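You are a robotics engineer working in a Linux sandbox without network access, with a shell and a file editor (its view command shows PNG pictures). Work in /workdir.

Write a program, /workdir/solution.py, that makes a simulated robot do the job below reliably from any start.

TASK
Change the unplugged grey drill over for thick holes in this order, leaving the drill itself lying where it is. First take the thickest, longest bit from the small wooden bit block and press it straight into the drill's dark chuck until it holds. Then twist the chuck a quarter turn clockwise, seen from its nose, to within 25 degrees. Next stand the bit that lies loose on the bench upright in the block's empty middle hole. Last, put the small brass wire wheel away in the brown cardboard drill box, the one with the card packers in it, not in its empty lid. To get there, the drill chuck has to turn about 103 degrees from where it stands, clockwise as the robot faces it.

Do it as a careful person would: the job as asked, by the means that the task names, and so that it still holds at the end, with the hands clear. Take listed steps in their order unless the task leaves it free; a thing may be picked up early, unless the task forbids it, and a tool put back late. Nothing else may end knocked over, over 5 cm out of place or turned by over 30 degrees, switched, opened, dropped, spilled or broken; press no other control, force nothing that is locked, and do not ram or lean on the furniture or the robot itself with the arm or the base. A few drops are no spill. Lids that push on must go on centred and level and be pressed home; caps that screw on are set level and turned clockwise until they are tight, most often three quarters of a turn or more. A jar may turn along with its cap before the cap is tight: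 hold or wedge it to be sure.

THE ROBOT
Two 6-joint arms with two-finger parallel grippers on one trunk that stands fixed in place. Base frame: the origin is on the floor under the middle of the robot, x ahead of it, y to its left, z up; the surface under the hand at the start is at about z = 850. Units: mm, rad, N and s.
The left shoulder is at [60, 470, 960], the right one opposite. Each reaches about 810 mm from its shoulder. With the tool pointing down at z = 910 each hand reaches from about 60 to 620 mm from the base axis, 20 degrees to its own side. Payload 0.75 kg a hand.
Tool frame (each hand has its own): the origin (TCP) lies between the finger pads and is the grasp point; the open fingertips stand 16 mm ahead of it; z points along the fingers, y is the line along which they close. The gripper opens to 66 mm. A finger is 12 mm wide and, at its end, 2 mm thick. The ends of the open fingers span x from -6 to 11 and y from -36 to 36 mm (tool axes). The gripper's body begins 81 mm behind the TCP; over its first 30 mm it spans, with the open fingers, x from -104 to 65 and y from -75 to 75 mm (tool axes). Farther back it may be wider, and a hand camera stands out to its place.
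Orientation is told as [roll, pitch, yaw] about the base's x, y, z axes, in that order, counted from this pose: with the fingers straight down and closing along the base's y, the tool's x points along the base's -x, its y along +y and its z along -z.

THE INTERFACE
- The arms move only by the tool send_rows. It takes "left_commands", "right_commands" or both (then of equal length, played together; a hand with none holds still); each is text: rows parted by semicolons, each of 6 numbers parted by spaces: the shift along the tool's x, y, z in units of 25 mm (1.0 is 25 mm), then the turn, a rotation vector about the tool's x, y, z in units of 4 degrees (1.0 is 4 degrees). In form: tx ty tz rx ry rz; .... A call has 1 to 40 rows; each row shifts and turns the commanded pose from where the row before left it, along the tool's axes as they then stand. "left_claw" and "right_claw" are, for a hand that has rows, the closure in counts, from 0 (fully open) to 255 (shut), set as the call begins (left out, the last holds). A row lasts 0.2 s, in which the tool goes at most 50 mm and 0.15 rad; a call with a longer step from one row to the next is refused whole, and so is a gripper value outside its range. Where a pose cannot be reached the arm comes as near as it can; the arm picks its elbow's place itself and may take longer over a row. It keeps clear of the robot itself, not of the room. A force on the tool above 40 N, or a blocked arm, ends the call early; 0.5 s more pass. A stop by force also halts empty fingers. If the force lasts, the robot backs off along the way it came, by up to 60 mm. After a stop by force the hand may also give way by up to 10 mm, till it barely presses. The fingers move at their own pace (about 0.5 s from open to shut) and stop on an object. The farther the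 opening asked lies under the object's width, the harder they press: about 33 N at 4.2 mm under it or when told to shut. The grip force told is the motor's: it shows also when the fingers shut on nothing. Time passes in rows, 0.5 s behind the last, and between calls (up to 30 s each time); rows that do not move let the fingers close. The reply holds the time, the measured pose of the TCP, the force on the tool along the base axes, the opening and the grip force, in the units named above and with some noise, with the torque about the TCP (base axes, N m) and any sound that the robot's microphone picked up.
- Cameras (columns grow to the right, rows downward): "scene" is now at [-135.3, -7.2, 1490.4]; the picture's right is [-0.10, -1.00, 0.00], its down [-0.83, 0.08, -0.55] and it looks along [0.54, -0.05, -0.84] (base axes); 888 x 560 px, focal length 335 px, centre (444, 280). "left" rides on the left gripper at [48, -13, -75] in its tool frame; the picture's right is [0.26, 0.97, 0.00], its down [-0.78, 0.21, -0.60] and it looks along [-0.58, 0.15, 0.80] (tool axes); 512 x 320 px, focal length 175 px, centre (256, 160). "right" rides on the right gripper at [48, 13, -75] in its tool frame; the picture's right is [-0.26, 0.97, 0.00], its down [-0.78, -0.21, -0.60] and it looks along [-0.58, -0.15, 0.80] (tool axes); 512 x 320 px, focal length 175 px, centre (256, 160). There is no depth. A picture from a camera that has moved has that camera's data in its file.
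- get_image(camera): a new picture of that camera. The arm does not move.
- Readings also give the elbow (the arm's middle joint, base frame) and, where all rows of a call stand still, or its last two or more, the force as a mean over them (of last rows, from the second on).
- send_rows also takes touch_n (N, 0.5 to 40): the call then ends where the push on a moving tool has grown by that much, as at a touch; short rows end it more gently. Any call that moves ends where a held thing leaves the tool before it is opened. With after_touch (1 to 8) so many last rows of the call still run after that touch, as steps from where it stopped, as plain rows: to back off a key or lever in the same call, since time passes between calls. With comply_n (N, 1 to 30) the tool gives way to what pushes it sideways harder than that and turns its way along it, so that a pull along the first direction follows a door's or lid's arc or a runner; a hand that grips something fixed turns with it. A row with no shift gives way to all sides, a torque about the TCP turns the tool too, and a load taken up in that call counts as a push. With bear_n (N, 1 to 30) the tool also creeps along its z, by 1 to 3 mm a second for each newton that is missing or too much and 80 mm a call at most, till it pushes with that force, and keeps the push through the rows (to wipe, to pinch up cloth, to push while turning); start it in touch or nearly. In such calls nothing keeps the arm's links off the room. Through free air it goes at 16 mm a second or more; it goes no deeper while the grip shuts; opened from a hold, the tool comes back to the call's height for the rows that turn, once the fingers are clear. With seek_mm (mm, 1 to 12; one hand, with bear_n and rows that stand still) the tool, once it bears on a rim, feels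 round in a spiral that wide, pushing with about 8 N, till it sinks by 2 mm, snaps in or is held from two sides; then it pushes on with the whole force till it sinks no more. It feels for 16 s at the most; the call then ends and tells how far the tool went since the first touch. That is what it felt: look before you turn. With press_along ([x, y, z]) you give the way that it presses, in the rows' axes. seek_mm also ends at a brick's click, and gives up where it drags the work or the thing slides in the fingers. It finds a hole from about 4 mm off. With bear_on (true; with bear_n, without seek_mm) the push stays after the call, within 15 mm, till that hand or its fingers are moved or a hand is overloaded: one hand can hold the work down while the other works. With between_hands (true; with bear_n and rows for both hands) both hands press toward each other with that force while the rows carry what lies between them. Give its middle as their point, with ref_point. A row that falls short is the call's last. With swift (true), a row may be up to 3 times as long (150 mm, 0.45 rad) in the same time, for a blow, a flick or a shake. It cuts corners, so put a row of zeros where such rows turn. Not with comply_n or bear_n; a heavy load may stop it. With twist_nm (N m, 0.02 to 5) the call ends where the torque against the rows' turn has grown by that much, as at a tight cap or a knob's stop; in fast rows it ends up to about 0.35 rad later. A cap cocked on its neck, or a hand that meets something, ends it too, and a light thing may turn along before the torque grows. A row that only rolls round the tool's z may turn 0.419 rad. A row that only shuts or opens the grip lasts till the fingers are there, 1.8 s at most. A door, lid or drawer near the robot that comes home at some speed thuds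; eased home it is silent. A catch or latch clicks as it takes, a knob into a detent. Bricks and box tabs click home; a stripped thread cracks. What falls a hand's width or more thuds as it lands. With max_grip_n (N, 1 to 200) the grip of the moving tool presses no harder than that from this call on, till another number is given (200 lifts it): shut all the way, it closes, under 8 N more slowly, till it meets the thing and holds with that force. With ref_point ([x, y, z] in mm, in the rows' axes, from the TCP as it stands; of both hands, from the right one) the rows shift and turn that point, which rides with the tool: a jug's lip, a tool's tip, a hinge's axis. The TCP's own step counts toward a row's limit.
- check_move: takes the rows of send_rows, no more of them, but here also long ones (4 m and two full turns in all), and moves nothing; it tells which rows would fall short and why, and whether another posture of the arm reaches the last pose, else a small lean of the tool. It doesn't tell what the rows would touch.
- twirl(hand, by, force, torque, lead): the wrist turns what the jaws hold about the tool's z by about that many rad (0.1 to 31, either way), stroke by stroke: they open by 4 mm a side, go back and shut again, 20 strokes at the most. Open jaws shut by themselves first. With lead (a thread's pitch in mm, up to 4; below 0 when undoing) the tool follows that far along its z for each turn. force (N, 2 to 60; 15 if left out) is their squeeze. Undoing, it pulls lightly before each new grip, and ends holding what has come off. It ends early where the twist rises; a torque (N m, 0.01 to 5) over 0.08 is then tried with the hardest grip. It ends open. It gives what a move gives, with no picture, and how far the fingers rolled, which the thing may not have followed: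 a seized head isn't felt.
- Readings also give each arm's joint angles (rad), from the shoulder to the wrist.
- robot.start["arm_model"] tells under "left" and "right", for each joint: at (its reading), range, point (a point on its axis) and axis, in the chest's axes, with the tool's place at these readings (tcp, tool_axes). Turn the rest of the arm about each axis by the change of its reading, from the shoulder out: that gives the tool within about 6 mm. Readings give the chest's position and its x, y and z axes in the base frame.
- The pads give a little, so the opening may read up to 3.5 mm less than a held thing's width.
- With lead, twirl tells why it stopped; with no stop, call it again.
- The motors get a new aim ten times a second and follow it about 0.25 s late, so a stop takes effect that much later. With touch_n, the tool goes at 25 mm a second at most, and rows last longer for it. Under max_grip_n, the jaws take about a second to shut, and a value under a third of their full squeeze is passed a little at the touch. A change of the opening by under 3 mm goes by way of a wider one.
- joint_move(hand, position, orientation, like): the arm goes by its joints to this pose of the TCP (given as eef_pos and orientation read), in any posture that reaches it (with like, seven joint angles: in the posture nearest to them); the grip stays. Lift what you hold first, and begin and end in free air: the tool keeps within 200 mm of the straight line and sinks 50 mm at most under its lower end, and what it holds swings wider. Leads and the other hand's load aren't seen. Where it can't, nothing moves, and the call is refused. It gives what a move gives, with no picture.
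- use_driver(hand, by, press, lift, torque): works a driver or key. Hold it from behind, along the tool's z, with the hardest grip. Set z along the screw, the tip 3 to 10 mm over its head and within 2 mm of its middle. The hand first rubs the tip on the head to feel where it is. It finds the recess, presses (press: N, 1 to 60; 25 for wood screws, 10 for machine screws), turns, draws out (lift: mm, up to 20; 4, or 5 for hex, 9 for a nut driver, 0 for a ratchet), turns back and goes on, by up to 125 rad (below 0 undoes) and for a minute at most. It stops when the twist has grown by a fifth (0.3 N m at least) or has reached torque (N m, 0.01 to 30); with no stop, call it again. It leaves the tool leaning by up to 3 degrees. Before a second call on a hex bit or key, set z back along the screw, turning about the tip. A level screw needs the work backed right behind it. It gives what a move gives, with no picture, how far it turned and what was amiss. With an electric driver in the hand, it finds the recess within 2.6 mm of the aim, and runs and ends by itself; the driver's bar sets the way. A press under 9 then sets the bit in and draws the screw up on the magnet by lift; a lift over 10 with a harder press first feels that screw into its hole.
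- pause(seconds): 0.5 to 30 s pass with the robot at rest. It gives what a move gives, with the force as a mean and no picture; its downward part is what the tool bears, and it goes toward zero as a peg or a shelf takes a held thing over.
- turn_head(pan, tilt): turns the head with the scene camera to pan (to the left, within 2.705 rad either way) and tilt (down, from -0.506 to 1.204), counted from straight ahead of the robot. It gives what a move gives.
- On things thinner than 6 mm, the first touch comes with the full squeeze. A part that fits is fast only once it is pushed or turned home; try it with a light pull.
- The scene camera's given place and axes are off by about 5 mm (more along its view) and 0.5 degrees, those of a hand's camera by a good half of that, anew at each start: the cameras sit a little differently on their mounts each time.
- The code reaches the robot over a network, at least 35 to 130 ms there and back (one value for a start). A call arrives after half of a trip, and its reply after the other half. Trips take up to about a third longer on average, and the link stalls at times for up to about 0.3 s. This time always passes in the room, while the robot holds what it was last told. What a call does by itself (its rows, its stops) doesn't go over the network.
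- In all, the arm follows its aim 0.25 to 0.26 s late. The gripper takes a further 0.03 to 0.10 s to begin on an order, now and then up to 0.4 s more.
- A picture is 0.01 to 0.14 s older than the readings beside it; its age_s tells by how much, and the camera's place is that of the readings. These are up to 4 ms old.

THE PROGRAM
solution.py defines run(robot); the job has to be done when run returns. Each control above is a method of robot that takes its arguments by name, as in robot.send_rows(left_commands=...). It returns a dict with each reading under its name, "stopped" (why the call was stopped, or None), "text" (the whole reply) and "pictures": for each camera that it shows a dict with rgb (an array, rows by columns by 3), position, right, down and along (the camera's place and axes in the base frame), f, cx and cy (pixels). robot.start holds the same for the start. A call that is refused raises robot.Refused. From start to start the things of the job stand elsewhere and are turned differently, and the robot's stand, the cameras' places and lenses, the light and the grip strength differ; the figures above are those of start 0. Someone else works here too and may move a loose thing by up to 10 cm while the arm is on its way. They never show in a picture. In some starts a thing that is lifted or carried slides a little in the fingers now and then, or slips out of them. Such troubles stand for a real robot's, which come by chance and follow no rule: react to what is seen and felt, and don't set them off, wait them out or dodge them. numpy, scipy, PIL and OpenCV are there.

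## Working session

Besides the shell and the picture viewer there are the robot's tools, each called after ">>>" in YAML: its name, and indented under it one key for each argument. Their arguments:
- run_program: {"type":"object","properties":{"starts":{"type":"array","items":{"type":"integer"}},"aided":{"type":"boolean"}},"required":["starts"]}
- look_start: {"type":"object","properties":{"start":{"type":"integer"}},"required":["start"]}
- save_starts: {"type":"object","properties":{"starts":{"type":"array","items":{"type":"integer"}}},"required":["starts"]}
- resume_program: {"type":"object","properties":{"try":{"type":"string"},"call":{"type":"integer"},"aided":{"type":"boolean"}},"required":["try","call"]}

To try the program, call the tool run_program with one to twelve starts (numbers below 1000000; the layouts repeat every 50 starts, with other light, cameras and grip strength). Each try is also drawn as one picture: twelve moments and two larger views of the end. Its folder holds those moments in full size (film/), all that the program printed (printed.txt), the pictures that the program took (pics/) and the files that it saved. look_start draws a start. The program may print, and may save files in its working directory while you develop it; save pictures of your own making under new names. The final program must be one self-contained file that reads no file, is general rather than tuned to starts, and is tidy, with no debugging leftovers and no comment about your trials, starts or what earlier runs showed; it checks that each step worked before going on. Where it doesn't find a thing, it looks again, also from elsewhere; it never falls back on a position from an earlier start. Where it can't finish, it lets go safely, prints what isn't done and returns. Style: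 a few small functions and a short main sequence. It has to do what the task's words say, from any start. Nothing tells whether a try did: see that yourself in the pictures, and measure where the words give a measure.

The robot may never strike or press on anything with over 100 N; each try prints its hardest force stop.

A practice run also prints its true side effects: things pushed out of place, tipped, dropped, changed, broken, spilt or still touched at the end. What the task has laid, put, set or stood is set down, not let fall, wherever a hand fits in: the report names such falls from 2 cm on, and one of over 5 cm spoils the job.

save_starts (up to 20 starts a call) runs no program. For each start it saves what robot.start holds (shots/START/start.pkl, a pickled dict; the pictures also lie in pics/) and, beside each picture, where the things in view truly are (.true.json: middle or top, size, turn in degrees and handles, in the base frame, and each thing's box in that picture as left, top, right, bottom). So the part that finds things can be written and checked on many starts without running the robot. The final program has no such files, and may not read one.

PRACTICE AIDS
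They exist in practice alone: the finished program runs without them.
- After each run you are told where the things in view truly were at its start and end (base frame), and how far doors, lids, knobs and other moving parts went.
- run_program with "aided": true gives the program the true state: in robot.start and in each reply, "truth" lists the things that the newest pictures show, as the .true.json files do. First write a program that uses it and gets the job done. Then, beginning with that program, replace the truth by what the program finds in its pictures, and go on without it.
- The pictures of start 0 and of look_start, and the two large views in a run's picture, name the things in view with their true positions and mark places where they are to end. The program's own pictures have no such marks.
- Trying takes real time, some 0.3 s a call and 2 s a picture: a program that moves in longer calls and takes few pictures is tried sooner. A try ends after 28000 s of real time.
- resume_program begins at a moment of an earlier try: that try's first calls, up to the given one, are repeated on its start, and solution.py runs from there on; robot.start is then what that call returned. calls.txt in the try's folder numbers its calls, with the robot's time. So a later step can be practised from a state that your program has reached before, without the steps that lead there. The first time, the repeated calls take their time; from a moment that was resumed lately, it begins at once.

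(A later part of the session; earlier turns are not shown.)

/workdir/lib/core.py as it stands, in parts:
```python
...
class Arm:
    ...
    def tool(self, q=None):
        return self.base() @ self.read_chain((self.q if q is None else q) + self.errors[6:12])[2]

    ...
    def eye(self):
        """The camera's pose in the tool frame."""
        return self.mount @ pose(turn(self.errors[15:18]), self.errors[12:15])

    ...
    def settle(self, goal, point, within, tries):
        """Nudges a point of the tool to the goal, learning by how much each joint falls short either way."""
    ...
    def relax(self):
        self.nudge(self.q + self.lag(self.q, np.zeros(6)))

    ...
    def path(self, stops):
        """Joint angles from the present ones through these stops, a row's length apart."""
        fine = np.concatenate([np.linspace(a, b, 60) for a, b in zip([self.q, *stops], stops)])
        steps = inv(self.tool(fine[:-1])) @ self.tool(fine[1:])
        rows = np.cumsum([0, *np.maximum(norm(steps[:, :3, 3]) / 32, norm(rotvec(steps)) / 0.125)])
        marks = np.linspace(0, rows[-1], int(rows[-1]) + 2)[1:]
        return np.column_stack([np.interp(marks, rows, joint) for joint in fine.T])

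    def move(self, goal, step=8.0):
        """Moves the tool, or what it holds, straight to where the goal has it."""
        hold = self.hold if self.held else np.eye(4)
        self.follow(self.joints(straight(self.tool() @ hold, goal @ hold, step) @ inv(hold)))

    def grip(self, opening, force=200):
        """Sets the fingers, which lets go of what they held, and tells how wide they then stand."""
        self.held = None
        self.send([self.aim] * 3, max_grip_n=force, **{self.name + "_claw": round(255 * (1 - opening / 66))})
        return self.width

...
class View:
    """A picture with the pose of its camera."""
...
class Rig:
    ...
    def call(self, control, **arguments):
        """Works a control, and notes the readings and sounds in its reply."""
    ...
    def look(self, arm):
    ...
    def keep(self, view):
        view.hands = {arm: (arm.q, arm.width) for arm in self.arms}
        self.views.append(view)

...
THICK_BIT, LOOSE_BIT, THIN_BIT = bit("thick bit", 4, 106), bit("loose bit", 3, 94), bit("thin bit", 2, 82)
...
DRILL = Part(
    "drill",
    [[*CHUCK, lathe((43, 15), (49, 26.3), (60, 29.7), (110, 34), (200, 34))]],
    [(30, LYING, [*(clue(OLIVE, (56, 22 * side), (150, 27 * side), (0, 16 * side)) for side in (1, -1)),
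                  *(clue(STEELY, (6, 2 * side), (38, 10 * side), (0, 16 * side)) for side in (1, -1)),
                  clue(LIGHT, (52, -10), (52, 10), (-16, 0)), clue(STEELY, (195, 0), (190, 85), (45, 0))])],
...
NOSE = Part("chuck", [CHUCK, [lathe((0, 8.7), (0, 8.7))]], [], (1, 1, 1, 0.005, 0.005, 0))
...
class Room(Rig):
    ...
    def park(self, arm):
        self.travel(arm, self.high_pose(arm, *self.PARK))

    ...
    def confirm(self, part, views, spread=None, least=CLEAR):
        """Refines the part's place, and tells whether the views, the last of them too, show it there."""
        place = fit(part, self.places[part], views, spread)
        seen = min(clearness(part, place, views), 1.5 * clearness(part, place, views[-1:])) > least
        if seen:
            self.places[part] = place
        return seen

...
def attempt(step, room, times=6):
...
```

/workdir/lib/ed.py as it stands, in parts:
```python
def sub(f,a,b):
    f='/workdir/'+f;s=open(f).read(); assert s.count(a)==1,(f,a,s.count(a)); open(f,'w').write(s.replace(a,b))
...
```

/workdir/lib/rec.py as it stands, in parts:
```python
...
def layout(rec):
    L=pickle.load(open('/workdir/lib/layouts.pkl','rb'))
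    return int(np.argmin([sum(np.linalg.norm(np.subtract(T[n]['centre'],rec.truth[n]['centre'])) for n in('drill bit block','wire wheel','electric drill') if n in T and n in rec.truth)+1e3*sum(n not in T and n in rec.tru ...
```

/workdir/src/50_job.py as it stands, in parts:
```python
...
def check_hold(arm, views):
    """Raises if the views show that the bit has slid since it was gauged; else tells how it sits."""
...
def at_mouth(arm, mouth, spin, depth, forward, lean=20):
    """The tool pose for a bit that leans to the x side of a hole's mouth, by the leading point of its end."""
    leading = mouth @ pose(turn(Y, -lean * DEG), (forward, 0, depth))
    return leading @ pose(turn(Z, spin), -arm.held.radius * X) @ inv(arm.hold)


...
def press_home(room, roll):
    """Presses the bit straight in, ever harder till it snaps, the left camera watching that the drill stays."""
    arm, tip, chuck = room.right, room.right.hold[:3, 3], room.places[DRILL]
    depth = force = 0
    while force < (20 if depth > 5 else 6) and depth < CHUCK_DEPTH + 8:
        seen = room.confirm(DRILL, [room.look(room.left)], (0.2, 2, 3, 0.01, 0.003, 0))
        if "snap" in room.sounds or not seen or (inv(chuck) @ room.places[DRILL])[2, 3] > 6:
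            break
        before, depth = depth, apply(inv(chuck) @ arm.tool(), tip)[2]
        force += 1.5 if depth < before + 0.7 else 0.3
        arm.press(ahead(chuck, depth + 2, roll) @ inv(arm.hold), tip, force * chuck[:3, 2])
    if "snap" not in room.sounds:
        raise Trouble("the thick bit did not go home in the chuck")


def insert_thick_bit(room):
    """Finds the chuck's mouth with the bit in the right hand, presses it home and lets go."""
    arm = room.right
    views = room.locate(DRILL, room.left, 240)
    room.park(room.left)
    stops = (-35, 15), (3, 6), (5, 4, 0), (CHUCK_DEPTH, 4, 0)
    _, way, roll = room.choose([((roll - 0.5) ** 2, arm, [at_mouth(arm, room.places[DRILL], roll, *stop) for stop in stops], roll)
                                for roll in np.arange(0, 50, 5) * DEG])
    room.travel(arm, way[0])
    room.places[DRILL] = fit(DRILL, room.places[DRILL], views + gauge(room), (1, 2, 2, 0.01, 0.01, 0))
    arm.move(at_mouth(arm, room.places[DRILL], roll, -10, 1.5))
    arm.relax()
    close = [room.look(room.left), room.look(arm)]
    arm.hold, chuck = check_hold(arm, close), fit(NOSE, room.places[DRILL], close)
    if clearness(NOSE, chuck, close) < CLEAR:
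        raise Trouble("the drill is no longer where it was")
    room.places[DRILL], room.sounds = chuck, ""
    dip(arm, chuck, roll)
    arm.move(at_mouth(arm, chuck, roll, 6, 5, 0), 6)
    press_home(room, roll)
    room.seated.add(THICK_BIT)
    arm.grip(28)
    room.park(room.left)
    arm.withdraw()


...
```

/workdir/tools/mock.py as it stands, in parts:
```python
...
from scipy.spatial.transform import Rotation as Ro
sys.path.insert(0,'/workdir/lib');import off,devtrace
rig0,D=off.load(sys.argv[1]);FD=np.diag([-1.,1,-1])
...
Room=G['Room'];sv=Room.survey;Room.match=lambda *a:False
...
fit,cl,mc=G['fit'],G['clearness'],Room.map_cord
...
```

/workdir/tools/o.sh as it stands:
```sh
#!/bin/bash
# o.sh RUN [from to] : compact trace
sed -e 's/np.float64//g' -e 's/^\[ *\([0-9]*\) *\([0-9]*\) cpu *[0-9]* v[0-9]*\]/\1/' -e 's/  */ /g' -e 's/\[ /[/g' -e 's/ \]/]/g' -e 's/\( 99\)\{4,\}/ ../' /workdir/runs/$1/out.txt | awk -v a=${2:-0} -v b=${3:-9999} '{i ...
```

```bash
cd /workdir && cp -r src /tmp/src_024 && cat lib/ed.py && cat > /tmp/e.py <<'E'
import sys;sys.path.insert(0,'/workdir/lib')
from ed import *
f='src/50_job.py'
sub(f,'''the left camera watching that the drill stays."""''','''and watches that the drill stays."""''')
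sub(f,"room.confirm(DRILL, [room.look(room.left)], (0.2, 2, 3, 0.01, 0.003, 0))","room.confirm(DRILL, [room.look(arm)], (0.2, 2, 3, 0.01, 0.003, 0))")
sub(f,'''    arm.move(at_mouth(arm, room.places[DRILL], roll, -10, 1.5))
    arm.relax()
    close = [room.look(room.left), room.look(arm)]
    arm.hold, chuck = check_hold(arm, close), fit(NOSE, room.places[DRILL], close)
''','''    room.park(room.left)
    arm.move(at_mouth(arm, room.places[DRILL], roll, -10, 1.5))
    arm.settle(at_mouth(arm, room.places[DRILL], roll, -6, 1.5), arm.hold[:3, 3], 1.5, 4)
    close = [room.look(arm)]
    check_hold(arm, close)
    chuck = fit(NOSE, room.places[DRILL], close, (0.1, 1.5, 1.5, 0.005, 0.001, 0))
''')
sub(f,'''    arm.grip(28)
    room.park(room.left)
''','''    arm.grip(28)
''')
E
python3 /tmp/e.py; cat > exp/e12.py <<'E'


def main(rec):
    from rec import layout
    print("layout",layout(rec))
    room=Room(rec)
    def spy(name):
        f=getattr(Arm,name)
        def g(arm,*a,**k):
            r=f(arm,*a,**k)
            if arm.held is THICK_BIT and arm.tool()[1,3]>-100 and arm.tool()[0,3]<400:
                v=View(room.call("get_image",camera="right")["pictures"]["right"],arm);v.pose=arm.tool(v.q)@arm.eye();room.keep(v)
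                T=rec.truth;c=np.array(T['drill chuck nose']['centre']);b=T['thick drill bit']
                say('  spy',name,'nose',c,'bit',np.array(b['centre']),b.get('yaw'),b.get('tilt'),'F',rec.log[-2][2].get('right_force'))
            return r
        setattr(Arm,name,g)
    spy('settle');spy('move')
    attempt(look_round,room) and attempt(chuck_thick_bit,room,3) and attempt(twist_chuck,room,2)
LIMIT=2000
E
tools/build.sh exp/e12.py; cat tools/mock.py; timeout 500 python3 tools/mock.py 021_start4; tail -40 /tmp/mock/out.txt | cut -c1-200
```

```text
def sub(f,a,b):
    f='/workdir/'+f;s=open(f).read(); assert s.count(a)==1,(f,a,s.count(a)); open(f,'w').write(s.replace(a,b))
def between(f,a,z,b):
    f='/workdir/'+f;s=open(f).read(); assert s.count(a)==1,(f,a,s.count(a)); i=s.index(a); j=s.index(z,i+1) if z else len(s); open(f,'w').write(s[:i]+b+s[j:])
"""mock.py RUN : dry-run solution.py on a kinematic mock; survey from the recorded run, later vision stubbed"""
import sys,os,pickle,glob,numpy as np,importlib.util
from scipy.spatial.transform import Rotation as Ro
sys.path.insert(0,'/workdir/lib');import off,devtrace
rig0,D=off.load(sys.argv[1]);FD=np.diag([-1.,1,-1])
class M:
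    class Refused(Exception):pass
    start=D['start']
    def __init__(s):
        s.T={};s.w={};s.t=0;s.n=0
        for h in('left','right'):
            T=np.eye(4);T[:3,3]=s.start[h+'_eef_pos'];T[:3,:3]=Ro.from_euler('xyz',s.start[h+'_orientation']).as_matrix()@FD;s.T[h]=T;s.w[h]=66
        s.q={h:getattr(rig0,h).read_joints(T) for h,T in s.T.items()}
    def real(s,h):
        a=getattr(rig0,h);aim=a.read_joints(s.T[h]);s.q[h]=np.clip(s.q[h],aim-a.lag(aim,np.ones(6)),aim-a.lag(aim,-np.ones(6)));return a.read_chain(s.q[h])[2]
    def r(s):
        s.t+=.6;r=dict(time=s.t,stopped=None,text='')
        for h in s.T:
            T=s.real(h);r.update({h+'_eef_pos':T[:3,3],h+'_orientation':Ro.from_matrix(T[:3,:3]@FD).as_euler('xyz'),h+'_width':s.w[h],h+'_force':[0,0,0],h+'_grip_force':0,h+'_joint angles':[0]*7})
        return r
    def send_rows(s,**k):
        stack=[f.name for f in __import__('traceback').extract_stack()]
        for h in s.T:
            if h+'_commands' in k:
                rows=[np.array(x.split(),float) for x in k[h+'_commands'].split(';')];assert len(rows)<=40
                for x in rows:
                    if np.linalg.norm(x[:3])*25>50 or np.linalg.norm(x[3:])*np.radians(4)>.15: raise s.Refused('long row')
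                for x in rows:
                    S=np.eye(4);S[:3,3]=x[:3]*25;S[:3,:3]=Ro.from_rotvec(x[3:]*np.radians(4)).as_matrix();s.T[h]=s.T[h]@S;s.t+=.2;s.real(h)
            if h+'_claw' in k: s.w[h]=max(32 if 'twist_stroke' in stack else 47 if 'box_wheel' in stack else 5,66*(1-k[h+'_claw']/255))
        return s.r()
    def joint_move(s,hand,position,orientation,**k):
        s.T[hand][:3,3]=position;s.T[hand][:3,:3]=Ro.from_euler('xyz',orientation).as_matrix()@FD
        stack=[f.name for f in __import__('traceback').extract_stack()];s.n+='press_home' in stack
        return dict(s.r(),**({'heard':'snap'} if s.n==6 and 'press_home' in stack else {}))
    def pause(s,**k):return s.r()
    turn_head=pause
    def get_image(s,camera):
        v=[v for v in D['views'] if (v['arm'] or 'scene')==camera][0]
        T=v['told'] if camera=='scene' else s.real(camera)@getattr(rig0,camera).mount
        return dict(stopped=None,pictures={camera:dict(rgb=v['rgb'],f=v['f'],cx=v['lens'][0,2]+.5,cy=v['lens'][1,2]+.5,position=T[:3,3],right=T[:3,0],down=T[:3,1],along=T[:3,2])})
os.makedirs('/tmp/mock',exist_ok=True);os.chdir('/tmp/mock')
G={'__name__':'solution'};exec(compile(open('/workdir/solution.py').read().split('# ======================= dev')[0],'/workdir/solution.py','exec'),G)
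Room=G['Room'];sv=Room.survey;Room.match=lambda *a:False
def survey(s):
    V=rig0.views[:11 if '019'<sys.argv[1]<'020' else 15];m={rig0.left:s.left,rig0.right:s.right,None:None}
    for v in V: v.__class__=G['View'];v.arm=m[v.arm];v.hands={m[a]:b for a,b in v.hands.items()};v.real=True
    s.views+=V;s.reference=V[0];s.errors=rig0.errors;s.assume(s.errors);sv(s);return V
Room.survey=survey
fit,cl,mc=G['fit'],G['clearness'],Room.map_cord
G['fit']=lambda p,g,V,s=None:fit(p,g,V,s) if hasattr(V[-1],'real') else g
G['clearness']=lambda p,g,V:cl(p,g,V) if hasattr(V[-1],'real') else 1/(1+1e-3*np.linalg.norm(g[:3,3]-(D.get('truth0') or D['truth'])['thick drill bit']['centre']))
G['right_way_round']=lambda p,g,V:g
def map_cord(s):
    V=s.views;s.views=[v for v in V if hasattr(v,'real')];mc(s);s.views=V
Room.map_cord=map_cord
devtrace.install(G)(M())
[ 116   144 cpu  23 v53] press right [ 1. -0. -0.] at [426.5 -26.2 883.7] gap [-1.5  1.3 -0.3] F [0, 0, 0] thick [ 556 -127  911] 27.0 0
[ 118   145 cpu  23 v54] fit#21 drill [411.5 -24.9 883.5] d [ 0. -0.  0.] c 0.96 [0.96] err [ 826.1  114.3 -382.4]
[ 119   146 cpu  23 v54] press right [ 1. -0. -0.] at [430.7 -26.6 884. ] gap [-2.1  1.6 -0.6] F [0, 0, 0] thick [ 556 -127  911] 27.0 0
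[ 121   146 cpu  23 v55] fit#22 drill [411.5 -24.9 883.5] d [ 0. -0.  0.] c 0.96 [0.96] err [ 830.9  113.6 -380.8]
[ 122   147 cpu  23 v55] press right [ 1. -0. -0.] at [435.4 -27.  884.2] gap [-2.7  2.  -0.8] F [0, 0, 0] thick [ 556 -127  911] 27.0 0
[ 124   147 cpu  23 v56] fit#23 drill [411.5 -24.9 883.5] d [ 0. -0.  0.] c 0.96 [0.96] err [ 836.   112.2 -380.1]
   [call 125 heard: snap]
[ 125   148 cpu  23 v56] press right [ 2. -0. -0.] at [440.6 -27.5 884.4] gap [-3.2  2.4 -0.9] F [0, 0, 0] thick [ 556 -127  911] 27.0 0
[ 127   151 cpu  23 v56] let go right drill [437 -21 883] 1.1  electric [544  13 877] 0.0 11 twisted 0.0
[ 133   157 cpu  23 v58] fit#24 drill [411.5 -24.9 883.5] d [ 0. -0.  0.] c 0.96 [0.96 0.96] err [ 169.   259.6 -804.8]
[ 133   157 cpu  23 v58] fit#25 thick bit [424.5 -25.  883.4] d [ 0. -0.  0.] c 0.95 [0.95 0.95] err [  -8.6  384.5 -812.8]
[ 133   157 cpu  23 v58] DONE chuck_thick_bit thick [ 556 -127  911] 27.0 0 drill [437 -21 883] 1.1  medium [ 366 -230  853] -90.0 90 drill [ 519 -146  865] 27.0 0 wire [395  93 874] 5.0 0
[ 134   157 cpu  24 v59] choose plan_stroke right clear [ 7  2 17  4 22 26 32 99] q [ 0.99  0.66  1.26 -0.41  0.81 -1.82] [-10  30   1] 0.41
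[ 135   159 cpu  25 v59] travel right clear [99 99 99 99 99 99 99 99 99 99 99 99 99 38 16 11]
[ 138   163 cpu  25 v60] fit#26 drill [411.5 -24.9 883.5] d [ 0. -0.  0.] c 0.96 [0.96] err [ 794.2  -73.8 -505.9]
[ 140   166 cpu  25 v60] settle right 1 [0.2 0.2 0.4] 
[ 141   167 cpu  25 v60] grip right 32
[ 144   173 cpu  25 v60] let go right drill [437 -21 883] 1.1  electric [544  13 877] 0.0 11 twisted 23.2
[ 144   173 cpu  26 v60] choose plan_stroke right clear [ 7  2 17  4 22 26 32 99] q [ 0.99  0.66  1.26 -0.41  0.81 -1.82] [-10  30   1] 0.41
[ 145   174 cpu  27 v60] travel right clear [17 36 99 99 99 99 39 16 11]
[ 148   178 cpu  27 v61] fit#27 drill [411.5 -24.9 883.5] d [ 0. -0.  0.] c 0.96 [0.96] err [ 794.4  -74.1 -505.7]
[ 150   180 cpu  27 v61] settle right 1 [0.2 0.2 0.4] 
[ 151   181 cpu  27 v61] grip right 32
[ 154   187 cpu  27 v61] let go right drill [437 -21 883] 1.1  electric [544  13 877] 0.0 11 twisted 46.5
[ 154   187 cpu  28 v61] choose plan_stroke right clear [ 7  2 17  4 22 26 32 99] q [ 0.99  0.66  1.26 -0.41  0.81 -1.82] [-10  30   1] 0.41
[ 155   189 cpu  28 v61] travel right clear [17 36 99 99 99 99 39 16 11]
[ 158   192 cpu  28 v62] fit#28 drill [411.5 -24.9 883.5] d [ 0. -0.  0.] c 0.96 [0.96] err [ 794.2  -74.1 -505.5]
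[ 160   194 cpu  28 v62] settle right 1 [0.2 0.2 0.4] 
[ 161   196 cpu  28 v62] grip right 32
[ 164   202 cpu  28 v62] let go right drill [437 -21 883] 1.1  electric [544  13 877] 0.0 11 twisted 69.7
[ 164   202 cpu  29 v62] choose plan_stroke right clear [ 7  2 17  4 22 26 32 99] q [ 0.99  0.66  1.26 -0.41  0.81 -1.82] [-10  30   1] 0.41
[ 165   203 cpu  30 v62] travel right clear [17 36 99 99 99 99 39 16 11]
[ 168   206 cpu  30 v63] fit#29 drill [411.5 -24.9 883.5] d [ 0. -0.  0.] c 0.96 [0.96] err [ 794.3  -73.7 -506. ]
[ 170   209 cpu  30 v63] settle right 1 [0.2 0.2 0.4] 
[ 171   210 cpu  30 v63] grip right 32
[ 174   216 cpu  30 v63] let go right drill [437 -21 883] 1.1  electric [544  13 877] 0.0 11 twisted 93.0
[ 180   221 cpu  30 v65] fit#30 drill [411.5 -24.9 883.5] d [ 0. -0.  0.] c 0.96 [0.96 0.96] err [ 779.9   -4.5 -336.1]
[ 180   221 cpu  30 v65] fit#31 thick bit [424.5 -25.  883.4] d [ 0. -0.  0.] c 0.95 [0.95 0.95] err [ 607.    82.3 -389.5]
[ 180   221 cpu  30 v65] DONE twist_chuck thick [ 556 -127  911] 27.0 0 drill [437 -21 883] 1.1  medium [ 366 -230  853] -90.0 90 drill [ 519 -146  865] 27.0 0 wire [395  93 874] 5.0 0
[ 181   221 cpu  30 v66] END real 26 s rss 363
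```

>>> run_program:
  starts: [15,22,24,28,32,38]
  aided: true

```text
start 15: the program ran to its end; ended at 364 s after 235 calls; force stops 0; side effects: none; picture: runs/025_start15/film.png
truly, at the start (base frame, mm): drill chuck nose middle [355.0, 34.0, 874.0], turned 92.0 degrees; drill chuck middle [374.0, 27.0, 877.0], turned to 12.8 degrees (shut 0.0, open 360.0); medium drill bit middle [316.0, -180.0, 853.0], turned -90.0 degrees; bit block slot top [469.0, -205.0, 857.0], turned -172.0 degrees; wire wheel middle [266.0, 271.0, 874.0], turned 25.0 degrees; cardboard drill box top [619.0, 310.0, 853.0], turned -85.0 degrees; thick drill bit middle [427.0, -211.0, 911.0], turned -172.0 degrees; drill trigger middle [518.0, 22.0, 896.0], slid to -0.0 (shut 0.0, open 7.0); electric drill middle [485.0, 21.0, 892.0], turned -21.0 degrees; drill bit block middle [469.0, -205.0, 865.0], turned -172.0 degrees; thin drill bit middle [511.0, -199.0, 899.0], turned -172.0 degrees; grey drill cord middle [547.0, 20.0, 911.0]; drill plug middle [567.0, -114.0, 872.0], turned -102.0 degrees; cardboard drill box middle [619.0, 310.0, 887.0], turned -85.0 degrees
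truly, at the end (base frame, mm): drill chuck nose middle [366.0, 44.0, 875.0], turned -97.0 degrees; drill chuck middle [386.0, 42.0, 877.0], turned to -83.7 degrees (shut 0.0, open 360.0); medium drill bit middle [316.0, -180.0, 853.0], turned -90.0 degrees; bit block slot top [468.0, -205.0, 857.0], turned -172.0 degrees; wire wheel middle [266.0, 271.0, 874.0], turned 25.0 degrees; cardboard drill box top [619.0, 310.0, 853.0], turned -85.0 degrees; thick drill bit middle [319.0, 50.0, 870.0], turned 77.0 degrees; electric drill middle [495.0, 65.0, 891.0], turned -6.0 degrees; grey drill cord middle [554.0, 75.0, 909.0]; drill bit block middle [468.0, -205.0, 865.0], turned -172.0 degrees; cardboard box lid middle [598.0, 565.0, 926.0], turned -85.0 degrees; cardboard drill box middle [619.0, 310.0, 887.0], turned -85.0 degrees; timber batten middle [300.0, 820.0, 870.0], turned -88.0 degrees
truly, parts that move: drill chuck turns from 0 (shut) to 360 (open) degrees: 12.8 at the start, -84.1 to 12.8 on the way, -83.7 at the end; drill trigger slides from 0 (shut) to 7 (open) mm: -0 at the start, -0 to 1.7 on the way, -0 at the end; inner bench outlet switch turns from 0 (shut) to 48 (open) degrees: 0 at the start, 0 to 0 on the way, 0 at the end; blue charger black clamp lever turns from 0 (shut) to 28 (open) degrees: -0 at the start, -0 to -0 on the way, -0 at the end; multimeter dial turns from 0 (shut) to 180 (open) degrees: 0 at the start, 0 to 0 on the way, 0 at the end

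start 22: the program ran to its end; ended at 374 s after 250 calls; force stops 0; side effects: none; picture: runs/025_start22/film.png
truly, at the start (base frame, mm): drill chuck nose middle [355.0, -16.0, 874.0], turned 92.0 degrees; drill chuck middle [374.0, -23.0, 877.0], turned to 12.8 degrees (shut 0.0, open 360.0); medium drill bit middle [316.0, -230.0, 853.0], turned -90.0 degrees; wire wheel middle [304.0, 179.0, 874.0], turned -119.0 degrees; cardboard drill box top [619.0, 260.0, 853.0], turned -85.0 degrees; thin drill bit middle [416.0, -180.0, 899.0], turned -17.0 degrees; thick drill bit middle [496.0, -204.0, 911.0], turned -17.0 degrees; drill bit block middle [456.0, -192.0, 865.0], turned -17.0 degrees; electric drill middle [485.0, -29.0, 892.0], turned -21.0 degrees; drill trigger middle [518.0, -28.0, 896.0], slid to -0.0 (shut 0.0, open 7.0); grey drill cord middle [547.0, -30.0, 911.0]; drill plug middle [567.0, -164.0, 872.0], turned -102.0 degrees; cardboard drill box middle [619.0, 260.0, 887.0], turned -85.0 degrees
truly, at the end (base frame, mm): drill chuck nose middle [359.0, -14.0, 874.0], turned -110.0 degrees; drill chuck middle [378.0, -21.0, 876.0], turned to -81.0 degrees (shut 0.0, open 360.0); medium drill bit middle [316.0, -230.0, 853.0], turned -90.0 degrees; wire wheel middle [304.0, 179.0, 874.0], turned -119.0 degrees; cardboard drill box top [619.0, 260.0, 853.0], turned -85.0 degrees; thick drill bit middle [314.0, 1.0, 869.0], turned -116.0 degrees; electric drill middle [489.0, -23.0, 892.0], turned -19.0 degrees; drill bit block middle [455.0, -192.0, 865.0], turned -17.0 degrees; drill trigger middle [522.0, -21.0, 896.0], slid to -0.0 (shut 0.0, open 7.0); grey drill cord middle [549.0, -23.0, 911.0]; drill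 plug middle [570.0, -162.0, 872.0], turned -102.0 degrees; timber batten middle [300.0, 770.0, 870.0], turned -88.0 degrees; cardboard box lid middle [598.0, 515.0, 926.0], turned -85.0 degrees; marked pine block middle [490.0, 750.0, 867.0], turned -86.0 degrees
truly, parts that move: drill chuck turns from 0 (shut) to 360 (open) degrees: 12.8 at the start, -81 to 14.1 on the way, -81 at the end; drill trigger slides from 0 (shut) to 7 (open) mm: -0 at the start, -0 to 0.3 on the way, -0 at the end; inner bench outlet switch turns from 0 (shut) to 48 (open) degrees: 0 at the start, 0 to 0 on the way, 0 at the end; blue charger black clamp lever turns from 0 (shut) to 28 (open) degrees: -0 at the start, -0 to -0 on the way, -0 at the end; start key slides from 0 (shut) to 2 (open) mm: -0 at the start, -0 to -0 on the way, -0 at the end; multimeter dial turns from 0 (shut) to 180 (open) degrees: 0 at the start, 0 to 0 on the way, 0 at the end

start 24: the program ran to its end; ended at 277 s after 167 calls; force stops 0; side effects: none; picture: runs/025_start24/film.png
truly, at the start (base frame, mm): drill chuck nose middle [355.0, -66.0, 874.0], turned 92.0 degrees; drill chuck middle [374.0, -73.0, 877.0], turned to 12.8 degrees (shut 0.0, open 360.0); medium drill bit middle [316.0, -280.0, 853.0], turned -90.0 degrees; bit block slot top [462.0, -232.0, 857.0], turned 106.0 degrees; wire wheel middle [451.0, 176.0, 874.0], turned -57.0 degrees; cardboard drill box top [619.0, 210.0, 853.0], turned -85.0 degrees; thick drill bit middle [450.0, -192.0, 911.0], turned 106.0 degrees; thin drill bit middle [473.0, -272.0, 899.0], turned 106.0 degrees; electric drill middle [485.0, -79.0, 892.0], turned -21.0 degrees; drill bit block middle [462.0, -232.0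, 865.0], turned 106.0 degrees; drill trigger middle [518.0, -78.0, 896.0], slid to -0.0 (shut 0.0, open 7.0); grey drill cord middle [547.0, -80.0, 911.0]; drill plug middle [567.0, -214.0, 872.0], turned -102.0 degrees; cardboard drill box middle [619.0, 210.0, 887.0], turned -85.0 degrees
truly, at the end (base frame, mm): drill chuck nose middle [357.0, -64.0, 874.0], turned -111.0 degrees; drill chuck middle [376.0, -71.0, 876.0], turned to -83.1 degrees (shut 0.0, open 360.0); medium drill bit middle [316.0, -280.0, 853.0], turned -90.0 degrees; wire wheel middle [451.0, 176.0, 874.0], turned -57.0 degrees; cardboard drill box top [619.0, 210.0, 853.0], turned -85.0 degrees; thick drill bit middle [313.0, -47.0, 869.0], turned -10.0 degrees; electric drill middle [487.0, -74.0, 891.0], turned -20.0 degrees; drill bit block middle [462.0, -233.0, 865.0], turned 106.0 degrees; thin drill bit middle [473.0, -274.0, 899.0], turned 107.0 degrees; drill trigger middle [521.0, -72.0, 896.0], slid to -0.0 (shut 0.0, open 7.0); grey drill cord middle [549.0, -73.0, 910.0]; drill plug middle [571.0, -211.0, 872.0], turned -100.0 degrees; timber batten middle [300.0, 720.0, 870.0], turned -88.0 degrees; cardboard box lid middle [598.0, 465.0, 926.0], turned -85.0 degrees; wood chip middle [543.0, -495.0, 852.0], turned -120.0 degrees; marked pine block middle [490.0, 700.0, 867.0], turned -86.0 degrees
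truly, parts that move: drill chuck turns from 0 (shut) to 360 (open) degrees: 12.8 at the start, -83.2 to 13.1 on the way, -83.1 at the end; drill trigger slides from 0 (shut) to 7 (open) mm: -0 at the start, -0 to -0 on the way, -0 at the end; blue charger black clamp lever turns from 0 (shut) to 28 (open) degrees: -0 at the start, -0 to -0 on the way, -0 at the end

start 28: the program ran to its end; ended at 361 s after 259 calls; force stops 0; side effects: bit tipped; bit is still touched; picture: runs/025_start28/film.png
truly, at the start (base frame, mm): drill chuck nose middle [355.0, -66.0, 874.0], turned 92.0 degrees; drill chuck middle [374.0, -73.0, 877.0], turned to 12.8 degrees (shut 0.0, open 360.0); medium drill bit middle [316.0, -280.0, 853.0], turned -90.0 degrees; bit block slot top [444.0, -284.0, 857.0], turned -132.0 degrees; wire wheel middle [406.0, 144.0, 874.0], turned -172.0 degrees; cardboard drill box top [619.0, 210.0, 853.0], turned -85.0 degrees; thick drill bit middle [416.0, -315.0, 911.0], turned -132.0 degrees; thin drill bit middle [472.0, -253.0, 899.0], turned -132.0 degrees; drill bit block middle [444.0, -284.0, 865.0], turned -132.0 degrees; electric drill middle [485.0, -79.0, 892.0], turned -21.0 degrees; drill trigger middle [518.0, -78.0, 896.0], slid to -0.0 (shut 0.0, open 7.0); grey drill cord middle [547.0, -80.0, 911.0]; drill plug middle [567.0, -214.0, 872.0], turned -102.0 degrees; cardboard drill box middle [619.0, 210.0, 887.0], turned -85.0 degrees
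truly, at the end (base frame, mm): drill chuck nose middle [378.0, -70.0, 875.0], turned 102.0 degrees; drill chuck middle [397.0, -77.0, 877.0], turned to 2.4 degrees (shut 0.0, open 360.0); medium drill bit middle [316.0, -280.0, 853.0], turned -90.0 degrees; bit block slot top [442.0, -284.0, 857.0], turned -133.0 degrees; wire wheel middle [406.0, 144.0, 874.0], turned -172.0 degrees; cardboard drill box top [619.0, 210.0, 853.0], turned -85.0 degrees; thick drill bit middle [330.0, -55.0, 871.0], turned -108.0 degrees; electric drill middle [508.0, -82.0, 888.0], turned -21.0 degrees; drill trigger middle [541.0, -81.0, 891.0], slid to -0.0 (shut 0.0, open 7.0); grey drill cord middle [567.0, -77.0, 906.0]; drill bit block middle [442.0, -284.0, 865.0], turned -133.0 degrees; drill plug middle [590.0, -192.0, 870.0], turned -82.0 degrees; timber batten middle [300.0, 720.0, 870.0], turned -88.0 degrees; cardboard box lid middle [598.0, 465.0, 926.0], turned -85.0 degrees; cardboard drill box middle [619.0, 210.0, 887.0], turned -85.0 degrees; marked pine block middle [490.0, 700.0, 867.0], turned -86.0 degrees
truly, parts that move: drill chuck turns from 0 (shut) to 360 (open) degrees: 12.8 at the start, 2.4 to 12.8 on the way, 2.4 at the end; drill trigger slides from 0 (shut) to 7 (open) mm: -0 at the start, -0 to 2.2 on the way, -0 at the end; blue charger black clamp lever turns from 0 (shut) to 28 (open) degrees: -0 at the start, -0 to -0 on the way, -0 at the end; multimeter dial turns from 0 (shut) to 180 (open) degrees: 0 at the start, 0 to 0 on the way, 0 at the end

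start 32: the program ran to its end; ended at 356 s after 231 calls; force stops 0; side effects: none; picture: runs/025_start32/film.png
truly, at the start (base frame, mm): drill chuck nose middle [355.0, -66.0, 874.0], turned 92.0 degrees; drill chuck middle [374.0, -73.0, 877.0], turned to 12.8 degrees (shut 0.0, open 360.0); medium drill bit middle [316.0, -280.0, 853.0], turned -90.0 degrees; bit block slot top [470.0, -191.0, 857.0], turned -39.0 degrees; wire wheel middle [406.0, 140.0, 874.0], turned 96.0 degrees; cardboard drill box top [619.0, 210.0, 853.0], turned -85.0 degrees; thin drill bit middle [437.0, -165.0, 899.0], turned -39.0 degrees; electric drill middle [485.0, -79.0, 892.0], turned -21.0 degrees; thick drill bit middle [503.0, -217.0, 911.0], turned -38.0 degrees; drill bit block middle [470.0, -191.0, 865.0], turned -39.0 degrees; drill trigger middle [518.0, -78.0, 896.0], slid to -0.0 (shut 0.0, open 7.0); grey drill cord middle [547.0, -80.0, 911.0]; drill plug middle [567.0, -214.0, 872.0], turned -102.0 degrees; cardboard drill box middle [619.0, 210.0, 887.0], turned -85.0 degrees
truly, at the end (base frame, mm): drill chuck nose middle [358.0, -59.0, 873.0], turned -112.0 degrees; drill chuck middle [377.0, -66.0, 876.0], turned to -80.2 degrees (shut 0.0, open 360.0); medium drill bit middle [316.0, -280.0, 853.0], turned -90.0 degrees; wire wheel middle [406.0, 140.0, 874.0], turned 96.0 degrees; cardboard drill box top [619.0, 210.0, 853.0], turned -85.0 degrees; thin drill bit middle [436.0, -164.0, 899.0], turned -39.0 degrees; thick drill bit middle [313.0, -44.0, 867.0], turned -110.0 degrees; drill bit block middle [469.0, -191.0, 865.0], turned -39.0 degrees; electric drill middle [489.0, -67.0, 888.0], turned -19.0 degrees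; drill trigger middle [522.0, -65.0, 891.0], slid to -0.0 (shut 0.0, open 7.0); grey drill cord middle [550.0, -66.0, 906.0]; drill plug middle [580.0, -210.0, 871.0], turned -98.0 degrees; timber batten middle [300.0, 720.0, 870.0], turned -88.0 degrees; cardboard box lid middle [598.0, 465.0, 926.0], turned -85.0 degrees; marked pine block middle [490.0, 700.0, 867.0], turned -86.0 degrees; wood chip middle [543.0, -495.0, 852.0], turned -120.0 degrees
truly, parts that move: drill chuck turns from 0 (shut) to 360 (open) degrees: 12.8 at the start, -80.2 to 17.9 on the way, -80.2 at the end; drill trigger slides from 0 (shut) to 7 (open) mm: -0 at the start, -0 to 0.6 on the way, -0 at the end; blue charger black clamp lever turns from 0 (shut) to 28 (open) degrees: -0 at the start, -0 to -0 on the way, -0 at the end; multimeter dial turns from 0 (shut) to 180 (open) degrees: 0 at the start, 0 to 0 on the way, 0 at the end

start 38: the program ran to its end; ended at 385 s after 264 calls; force stops 0; side effects: none; picture: runs/025_start38/film.png
truly, at the start (base frame, mm): drill chuck nose middle [355.0, -16.0, 874.0], turned 92.0 degrees; drill chuck middle [374.0, -23.0, 877.0], turned to 12.8 degrees (shut 0.0, open 360.0); medium drill bit middle [316.0, -230.0, 853.0], turned -90.0 degrees; bit block slot top [466.0, -225.0, 857.0], turned 7.0 degrees; wire wheel middle [319.0, 152.0, 874.0], turned 110.0 degrees; cardboard drill box top [619.0, 260.0, 853.0], turned -85.0 degrees; thin drill bit middle [424.0, -230.0, 899.0], turned 7.0 degrees; electric drill middle [485.0, -29.0, 892.0], turned -21.0 degrees; drill trigger middle [518.0, -28.0, 896.0], slid to -0.0 (shut 0.0, open 7.0); thick drill bit middle [508.0, -220.0, 911.0], turned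 7.0 degrees; drill bit block middle [466.0, -225.0, 865.0], turned 7.0 degrees; grey drill cord middle [547.0, -30.0, 911.0]; drill plug middle [567.0, -164.0, 872.0], turned -102.0 degrees
truly, at the end (base frame, mm): drill chuck nose middle [358.0, -19.0, 874.0], turned -107.0 degrees; drill chuck middle [378.0, -24.0, 876.0], turned to -76.7 degrees (shut 0.0, open 360.0); medium drill bit middle [316.0, -230.0, 853.0], turned -90.0 degrees; bit block slot top [464.0, -226.0, 857.0], turned 7.0 degrees; wire wheel middle [319.0, 152.0, 874.0], turned 110.0 degrees; cardboard drill box top [619.0, 260.0, 853.0], turned -85.0 degrees; thick drill bit middle [313.0, -6.0, 868.0], turned -113.0 degrees; electric drill middle [489.0, -18.0, 892.0], turned -15.0 degrees; thin drill bit middle [422.0, -231.0, 899.0], turned 7.0 degrees; drill trigger middle [522.0, -14.0, 896.0], slid to -0.0 (shut 0.0, open 7.0); drill bit block middle [464.0, -226.0, 865.0], turned 7.0 degrees; grey drill cord middle [549.0, -13.0, 910.0]; drill plug middle [574.0, -157.0, 871.0], turned -101.0 degrees; timber batten middle [300.0, 770.0, 870.0], turned -88.0 degrees; cardboard box lid middle [598.0, 515.0, 926.0], turned -85.0 degrees; marked pine block middle [490.0, 750.0, 867.0], turned -86.0 degrees
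truly, parts that move: drill chuck turns from 0 (shut) to 360 (open) degrees: 12.8 at the start, -76.9 to 19.7 on the way, -76.7 at the end; drill trigger slides from 0 (shut) to 7 (open) mm: -0 at the start, -0 to 0.2 on the way, -0 at the end; inner bench outlet switch turns from 0 (shut) to 48 (open) degrees: 0 at the start, 0 to 0 on the way, 0 at the end; blue charger black clamp lever turns from 0 (shut) to 28 (open) degrees: -0 at the start, -0 to -0 on the way, -0 at the end; multimeter dial turns from 0 (shut) to 180 (open) degrees: 0 at the start, 0 to 0 on the way, 0 at the end
```

```bash
cd /workdir; for s in 15 22 24 28 32 38; do echo == $s; tools/o.sh 025_start$s 70 | grep -E "Trying|snap|refused|DONE" | cut -c1-100| uniq -c; done; tools/o.sh 025_start28 84 | grep -v refused | sed 's/drill \[4[0-9][0-9] -[0-9]* 865.*//' | head -120
```

```text
== 15
      1 Trying to press the thick bit into the chuck: the thick bit did not go home in the chuck
      1  [call 185 heard: snap]
      1 194 DONE chuck_thick_bit thick [320 54 870] -97.0 96 drill [386 41 877] 12.7 medium [316 -180 853] -
      1 234 DONE twist_chuck thick [319 50 870] 77.0 96 drill [386 42 877] -83.7 medium [316 -180 853] -90.0
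== 22
      1 Trying to press the thick bit into the chuck: the thick bit did not go home in the chuck
      1  [call 199 heard: snap]
      1 209 DONE chuck_thick_bit thick [313 -1 869] 76.0 96 drill [377 -23 876] 14.1 medium [316 -230 853] -
      1 249 DONE twist_chuck thick [314 1 869] -116.0 96 drill [378 -21 876] -81.0 medium [316 -230 853] -90
== 24
      1  [call 127 heard: snap]
      1 137 DONE chuck_thick_bit thick [312 -49 870] -110.0 96 drill [376 -72 877] 13.0 medium [316 -280 853
      1 166 DONE twist_chuck thick [313 -47 869] -10.0 96 drill [376 -71 876] -83.1 medium [316 -280 853] -9
== 28
      2 Trying to press the thick bit into the chuck: the thick bit did not go home in the chuck
      2  [refused joint_move: it found no way there; nothing moved]
      1 Trying to press the thick bit into the chuck: the thick bit did not go home in the chuck
== 32
      1 Trying to press the thick bit into the chuck: the thick bit did not go home in the chuck
      1  [call 192 heard: snap]
      1 202 DONE chuck_thick_bit thick [313 -44 867] 102.0 97 drill [377 -66 876] 16.5 medium [316 -280 853]
      1 230 DONE twist_chuck thick [313 -44 867] -110.0 97 drill [377 -66 876] -80.2 medium [316 -280 853] -
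== 38
      1 Trying to press the thick bit into the chuck: the thick bit did not go home in the chuck
      4  [refused joint_move: it found no way there; nothing moved]
      1  [call 209 heard: snap]
      1 219 DONE chuck_thick_bit thick [313 -3 869] 78.0 96 drill [378 -21 876] 19.6 medium [316 -230 853] -
      1 259 DONE twist_chuck thick [313 -6 868] -113.0 96 drill [378 -24 876] -76.7 medium [316 -230 853] -9
85 fit#13 thick bit [45.3 -0. 38.5] d [1. -0. -0.2] c 0.41 [0.41 0.36 0.39] err [-1.4 3.8 -0.5]
85 fit#14 thick bit [45.3 -0.1 38.5] d [-0. -0. 0.] c 0.41 [0.41 0.35 0.39] err [-1.4 3.9 -0.5]
85 fit#15 drill [348.5 -58.5 874.4] d [-0.6 -0.3 0.5] c 0.52 [0.53 0. 0.43 0.32] err [-0. 5. 1.1]
88 spy move nose [355. -66. 874.] bit [292. -41. 884.] -111.0 75 F [-0.4, 4.3, 4.7]
89 settle right 1 [0.1 -0. 0.3] 
90 spy settle nose [355. -66. 874.] bit [295. -42. 885.] -111.0 75 F [-4.3, -10.9, -3.5]
92 fit#16 thick bit [43.9 -0.1 37.] d [0.3 -0. -2.1] c 0.39 [0.39] err [-1.9 3.9 0.3]
92 fit#17 chuck [348.3 -58.8 874.4] d [-0. 0.4 -0.] c 0.39 [0.39] err [-0.2 4.7 1.]
94 settle right 2 [-0.5 -0.2 0.2] 
95 spy settle nose [355. -66. 874.] bit [299. -43. 885.] -112.0 75 F [2.8, 11.5, -2.2]
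97 settle right 2 [0.6 -0.3 0.4] 
98 spy settle nose [355. -66. 875.] bit [301. -44. 885.] -112.0 75 F [3.7, 13.7, -3.8]
100 settle right 2 [-0.1 1.3 1.5] 
101 spy settle nose [357. -70. 877.] bit [303. -46. 885.] -110.0 73 F [1.3, 6.3, -8.0]
103 settle right 2 [0.2 0.1 1.6] 
104 spy settle nose [357. -67. 874.] bit [303. -45. 888.] -110.0 73 F [1.3, 9.0, -7.0]
106 settle right 2 [0.2 0.4 1.4] 
107 spy settle nose [357. -67. 875.] bit [302. -45. 889.] -111.0 73 F [5.6, 18.2, -6.3]
109 settle right 2 [1.4 0.1 1.4] 
110 spy settle nose [357. -67. 875.] bit [303. -46. 889.] -111.0 72 F [-1.1, 1.4, -6.4]
112 spy move nose [361. -63. 874.] bit [304. -45. 871.] -110.0 90 F [-1.0, 1.6, 4.0]
114 fit#18 drill [353.3 -55.3 874.7] d [0. -5. 3.5] c 0.43 [0.43] err [-1.2 5.2 1.4]
115 press right [0. -0. 0.] at [351.9 -59.4 875.2] gap [2.8 -1.8 -0.2] F [-2.4, 4.7, 5.0] thick [304 -45 871] -110.0 91
117 fit#19 drill [353.4 -55.5 874.8] d [0. 0.2 0.1] c 0.45 [0.45] err [-1.1 5. 1.5]
118 press right [2. -1. 0.] at [354.4 -61.7 874.6] gap [0.4 0.4 0.5] F [-3.4, 3.8, 2.3] thick [306 -47 870] -110.0 91
120 fit#20 drill [356.1 -57.1 875.1] d [0. 0.5 3.1] c 0.39 [0.39] err [-1.4 5.5 1.8]
Trying to press the thick bit into the chuck: the thick bit did not go home in the chuck
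122 spy move nose [366. -68. 876.] bit [289. -42. 867.] -109.0 89 F [-1.5, -18.7, 3.0]
124 spy move nose [366. -63. 873.] bit [288. -43. 894.] -109.0 89 F [0.3, -3.0, -10.7]
130 fit#21 drill [357.8 -56.8 875.3] d [0. -0.8 1.5] c 0.50 [0.57 0.4] err [-1.4 4.6 2.8]
131 choose insert_thick_bit right clear [8 10 26 34 37 17 96 84 2] q [1.32 0.69 1.54 -1.05 0.94 -0.86] 0.26
135 choose inspect left clear [31 45 45 33 30 17 47 99] q [-0.81 0.71 1.34 -1. 0.75 0.16]
142 fit#22 thick bit [40.9 -0.3 42.4] d [-5.8 -0.2 -0.9] c 0.39 [0.4 0.38 0.31] err [-1.4 3.8 0.1]
142 fit#23 thick bit [40.9 -0.4 42.4] d [-0.1 -0. -0.] c 0.39 [0.4 0.38 0.3] err [-1.4 3.7 0.2]
142 fit#24 drill [358.8 -55.2 875.1] d [-0.2 -1.8 0.6] c 0.45 [0.35 0. 0.43 0.02] err [-0.4 6.2 2.8]
145 spy move nose [366. -63. 873.] bit [299. -46. 884.] -102.0 76 F [-3.8, -18.1, 0.6]
147 settle right 2 [-0.3 0.3 -0.3] 
148 spy settle nose [366. -63. 873.] bit [304. -46. 885.] -103.0 76 F [-0.3, -5.7, -7.7]
150 fit#25 thick bit [40.8 -0.5 42.1] d [0.2 -0.2 -0.3] c 0.37 [0.37] err [-0.8 3.5 1.]
150 fit#26 chuck [357.5 -56.6 875.1] d [-0. 1.7 -0.9] c 0.36 [0.36] err [-1.7 4.8 2.7]
157 settle right 7 [0.1 0.2 -0.1] 
158 spy settle nose [366. -63. 873.] bit [306. -48. 885.] -103.0 76 F [-3.6, -13.1, 4.0]
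160 settle right 2 [-0.4 0.3 0.7] 
161 spy settle nose [367. -63. 872.] bit [310. -49. 885.] -102.0 75 F [-0.1, 0.1, -9.2]
163 settle right 2 [0.1 0.2 1.4] 
164 spy settle nose [367. -66. 874.] bit [310. -49. 886.] -102.0 74 F [-1.7, -1.9, -10.3]
166 settle right 2 [0.4 0.4 1.3] 
167 spy settle nose [367. -65. 874.] bit [310. -49. 888.] -102.0 73 F [3.0, 8.5, -8.6]
169 settle right 2 [0.4 -0.1 2.1] 
170 spy settle nose [367. -63. 873.] bit [310. -49. 889.] -102.0 72 F [1.4, 7.0, -7.5]
172 settle right 2 [1.7 -0.9 0.4] 
173 spy settle nose [367. -61. 874.] bit [310. -49. 891.] -101.0 71 F [0.3, 10.8, -5.4]
175 spy move nose [367. -61. 874.] bit [309. -47. 872.] -103.0 89 F [-1.2, 3.9, 5.5]
177 fit#27 drill [357.5 -55. 875.1] d [0. -1.6 -0.3] c 0.53 [0.53] err [-2.7 4.5 1.7]
178 press right [0. -0. 0.] at [358.6 -55.6 875.5] gap [2.8 -1.9 -0.] F [-2.6, 4.5, 4.4] thick [309 -48 871] -102.0 90
180 fit#28 drill [357.5 -55.3 875.1] d [0. 0.3 -0.] c 0.51 [0.51] err [-2.7 4.2 1.7]
181 press right [2. -0. 0.] at [358.1 -56.4 874.1] gap [3.3 -1.1 1.4] F [-5.1, 0.9, -6.5] thick [308 -49 869] -102.0 90
183 fit#29 drill [357.8 -55.2 875.1] d [0.1 -0.2 0.3] c 0.52 [0.52] err [-2.4 4.3 1.8]
184 press right [3. -1. 0.] at [358.3 -56.3 874.6] gap [3.2 -1.2 0.8] F [-6.0, 6.4, -6.8] thick [309 -49 870] -103.0 90
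186 fit#30 drill [358. -55.2 875.2] d [0. -0. 0.2] c 0.50 [0.5] err [-2.2 4.3 1.8]
187 press right [5. -1. 0.] at [360.2 -58.8 876.] gap [1.5 1.2 -0.6] F [-7.5, -3.3, -2.8] thick [310 -51 871] -103.0 89
189 fit#31 drill [359.5 -57.9 875.4] d [0.1 2.3 2.] c 0.49 [0.49] err [-3.7 4.6 2.]
190 press right [5. -1. 0.] at [361.9 -58.5 876.1] gap [2.6 0.3 -0.4] F [-11.6, -14.8, 3.9] thick [312 -50 872] -103.0 88
192 fit#32 drill [360.9 -57.7 875.6] d [0.1 -0.4 1.4] c 0.51 [0.51] err [-3.3 4.8 3.2]
193 press right [5. -1. 0.] at [362.4 -58.1 876.] gap [3.5 -0.4 -0.2] F [-14.3, -8.5, 4.2] thick [312 -50 871] -104.0 88
195 fit#33 drill [360.3 -57.7 875.6] d [0. 0.1 -0.6] c 0.52 [0.52] err [-3.8 4.9 3.2]
196 press right [7. -2. 1.] at [362.7 -57.8 876.] gap [3.4 -0.8 -0.1] F [-16.1, -8.6, 3.8] thick [313 -50 871] -104.0 88
198 fit#34 drill [367.2 -62.1 876.3] d [0. 2.9 7.6] c 0.35 [0.35] err [-4. 4.4 1.9]
Trying to press the thick bit into the chuck: the thick bit did not go home in the chuck
200 spy move nose [378. -68. 875.] bit [301. -50. 869.] -104.0 89 F [-1.2, -12.8, 3.5]
202 spy move nose [378. -68. 875.] bit [301. -51. 896.] -104.0 90 F [0.3, -2.0, -10.3]
208 fit#35 drill [370.1 -61.2 874.5] d [-2. -1.6 2.5] c 0.56 [0.49 0.6] err [-1.1 5. 0.2]
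209 choose insert_thick_bit right clear [5 8 14 25 13 -2 81 58 1] q [1.34 0.76 1.55 -1.26 1.03 -0.59] 0.35
213 choose inspect left clear [29 44 43 27 18 20 87 99] q [-0.79 0.75 1.28 -0.98 0.78 0.15]
216 choose inspect left clear [26 30 42 39 37 35 9 99] q [-0.74 0.98 0.89 -0.95 1.43 -2.59]
216 travel left clear [18 21 31 23 14 34 .. 27 15 21 15 2 9]
219 fit#36 thick bit [36.5 -0.2 46.] d [-5.6 0.2 -0.3] c 0.38 [0.38 0.28 0.43] err [-1.7 3.1 0.1]
219 fit#37 thick bit [36.4 -0.1 46.1] d [-0.1 0.1 0.] c 0.38 [0.38 0.28 0.44] err [-1.7 3.1 0.1]
219 fit#38 drill [370.2 -61. 874.6] d [0.1 -0.2 -0.] c 0.53 [0.6 0.43 0.48 0.21] err [-1.1 5.2 0.3]
222 spy move nose [378. -68. 875.] bit [311. -50. 883.] -106.0 75 F [-4.6, -17.6, 1.7]
223 settle right 1 [0.5 0.7 -0.] 
224 spy settle nose [378. -68. 875.] bit [315. -50. 885.] -106.0 75 F [-3.1, -6.1, -2.7]
226 fit#39 thick bit [37.5 -0.3 47.3] d [0.1 -0.2 1.6] c 0.39 [0.39] err [1.7 2.9 0.2]
226 fit#40 chuck [371.2 -60.9 874.7] d [-0. -0.4 1.] c 0.42 [0.42] err [-0.1 5.3 0.4]
231 settle right 5 [-0.1 -0.1 -0.] 
232 spy settle nose [378. -68. 875.] bit [320. -50. 886.] -106.0 75 F [0.1, 5.2, -7.5]
234 settle right 2 [1.4 -0.8 0.] 
235 spy settle nose [378. -68. 875.] bit [322. -50. 885.] -107.0 76 F [-5.5, -11.3, 5.2]
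237 settle right 2 [0.4 -0. 1.] 
238 spy settle nose [377. -68. 875.] bit [323. -51. 886.] -107.0 76 F [0.3, 5.7, -8.1]
240 settle right 2 [0.8 -0.1 2.7] 
241 spy settle nose [377. -68. 875.] bit [323. -51. 887.] -107.0 76 F [0.4, 4.3, -10.3]
243 settle right 2 [0.8 -0. 3.3] 
244 spy settle nose [377. -68. 875.] bit [323. -51. 888.] -106.0 75 F [2.8, 10.3, -9.5]
246 settle right 2 [2.1 -0.1 2.7] 
247 spy settle nose [377. -68. 875.] bit [324. -51. 889.] -106.0 74 F [-1.9, -0.3, -9.8]
249 spy move nose [377. -68. 875.] bit [326. -53. 874.] -106.0 91 F [0.8, -3.2, 5.8]
251 fit#41 drill [370.5 -60.4 874.6] d [0. -0.3 -0.8] c 0.54 [0.54] err [0.2 5.7 0.3]
252 press right [0. -0. 0.] at [375.9 -62.7 874.4] gap [3.3 -0.4 1.1] F [-1.6, 7.0, 3.8] thick [326 -53 872] -107.0 92
254 fit#42 drill [368.9 -61.2 874.5] d [0. 1.2 -1.4] c 0.53 [0.53] err [-1.4 5. 0.2]
255 press right [2. -0. 0.] at [379.2 -64.6 874.2] gap [0.4 1.4 1.4] F [-1.8, -2.7, 2.0] thick [330 -54 872] -108.0 95
257 fit#43 drill [368.4 -64.8 874.6] d [0.1 3.6 0.6] c 0.22 [0.22] err [-2.9 3.3 0.3]
Trying to press the thick bit into the chuck: the thick bit did not go home in the chuck
257 END real 674 s rss 518
```

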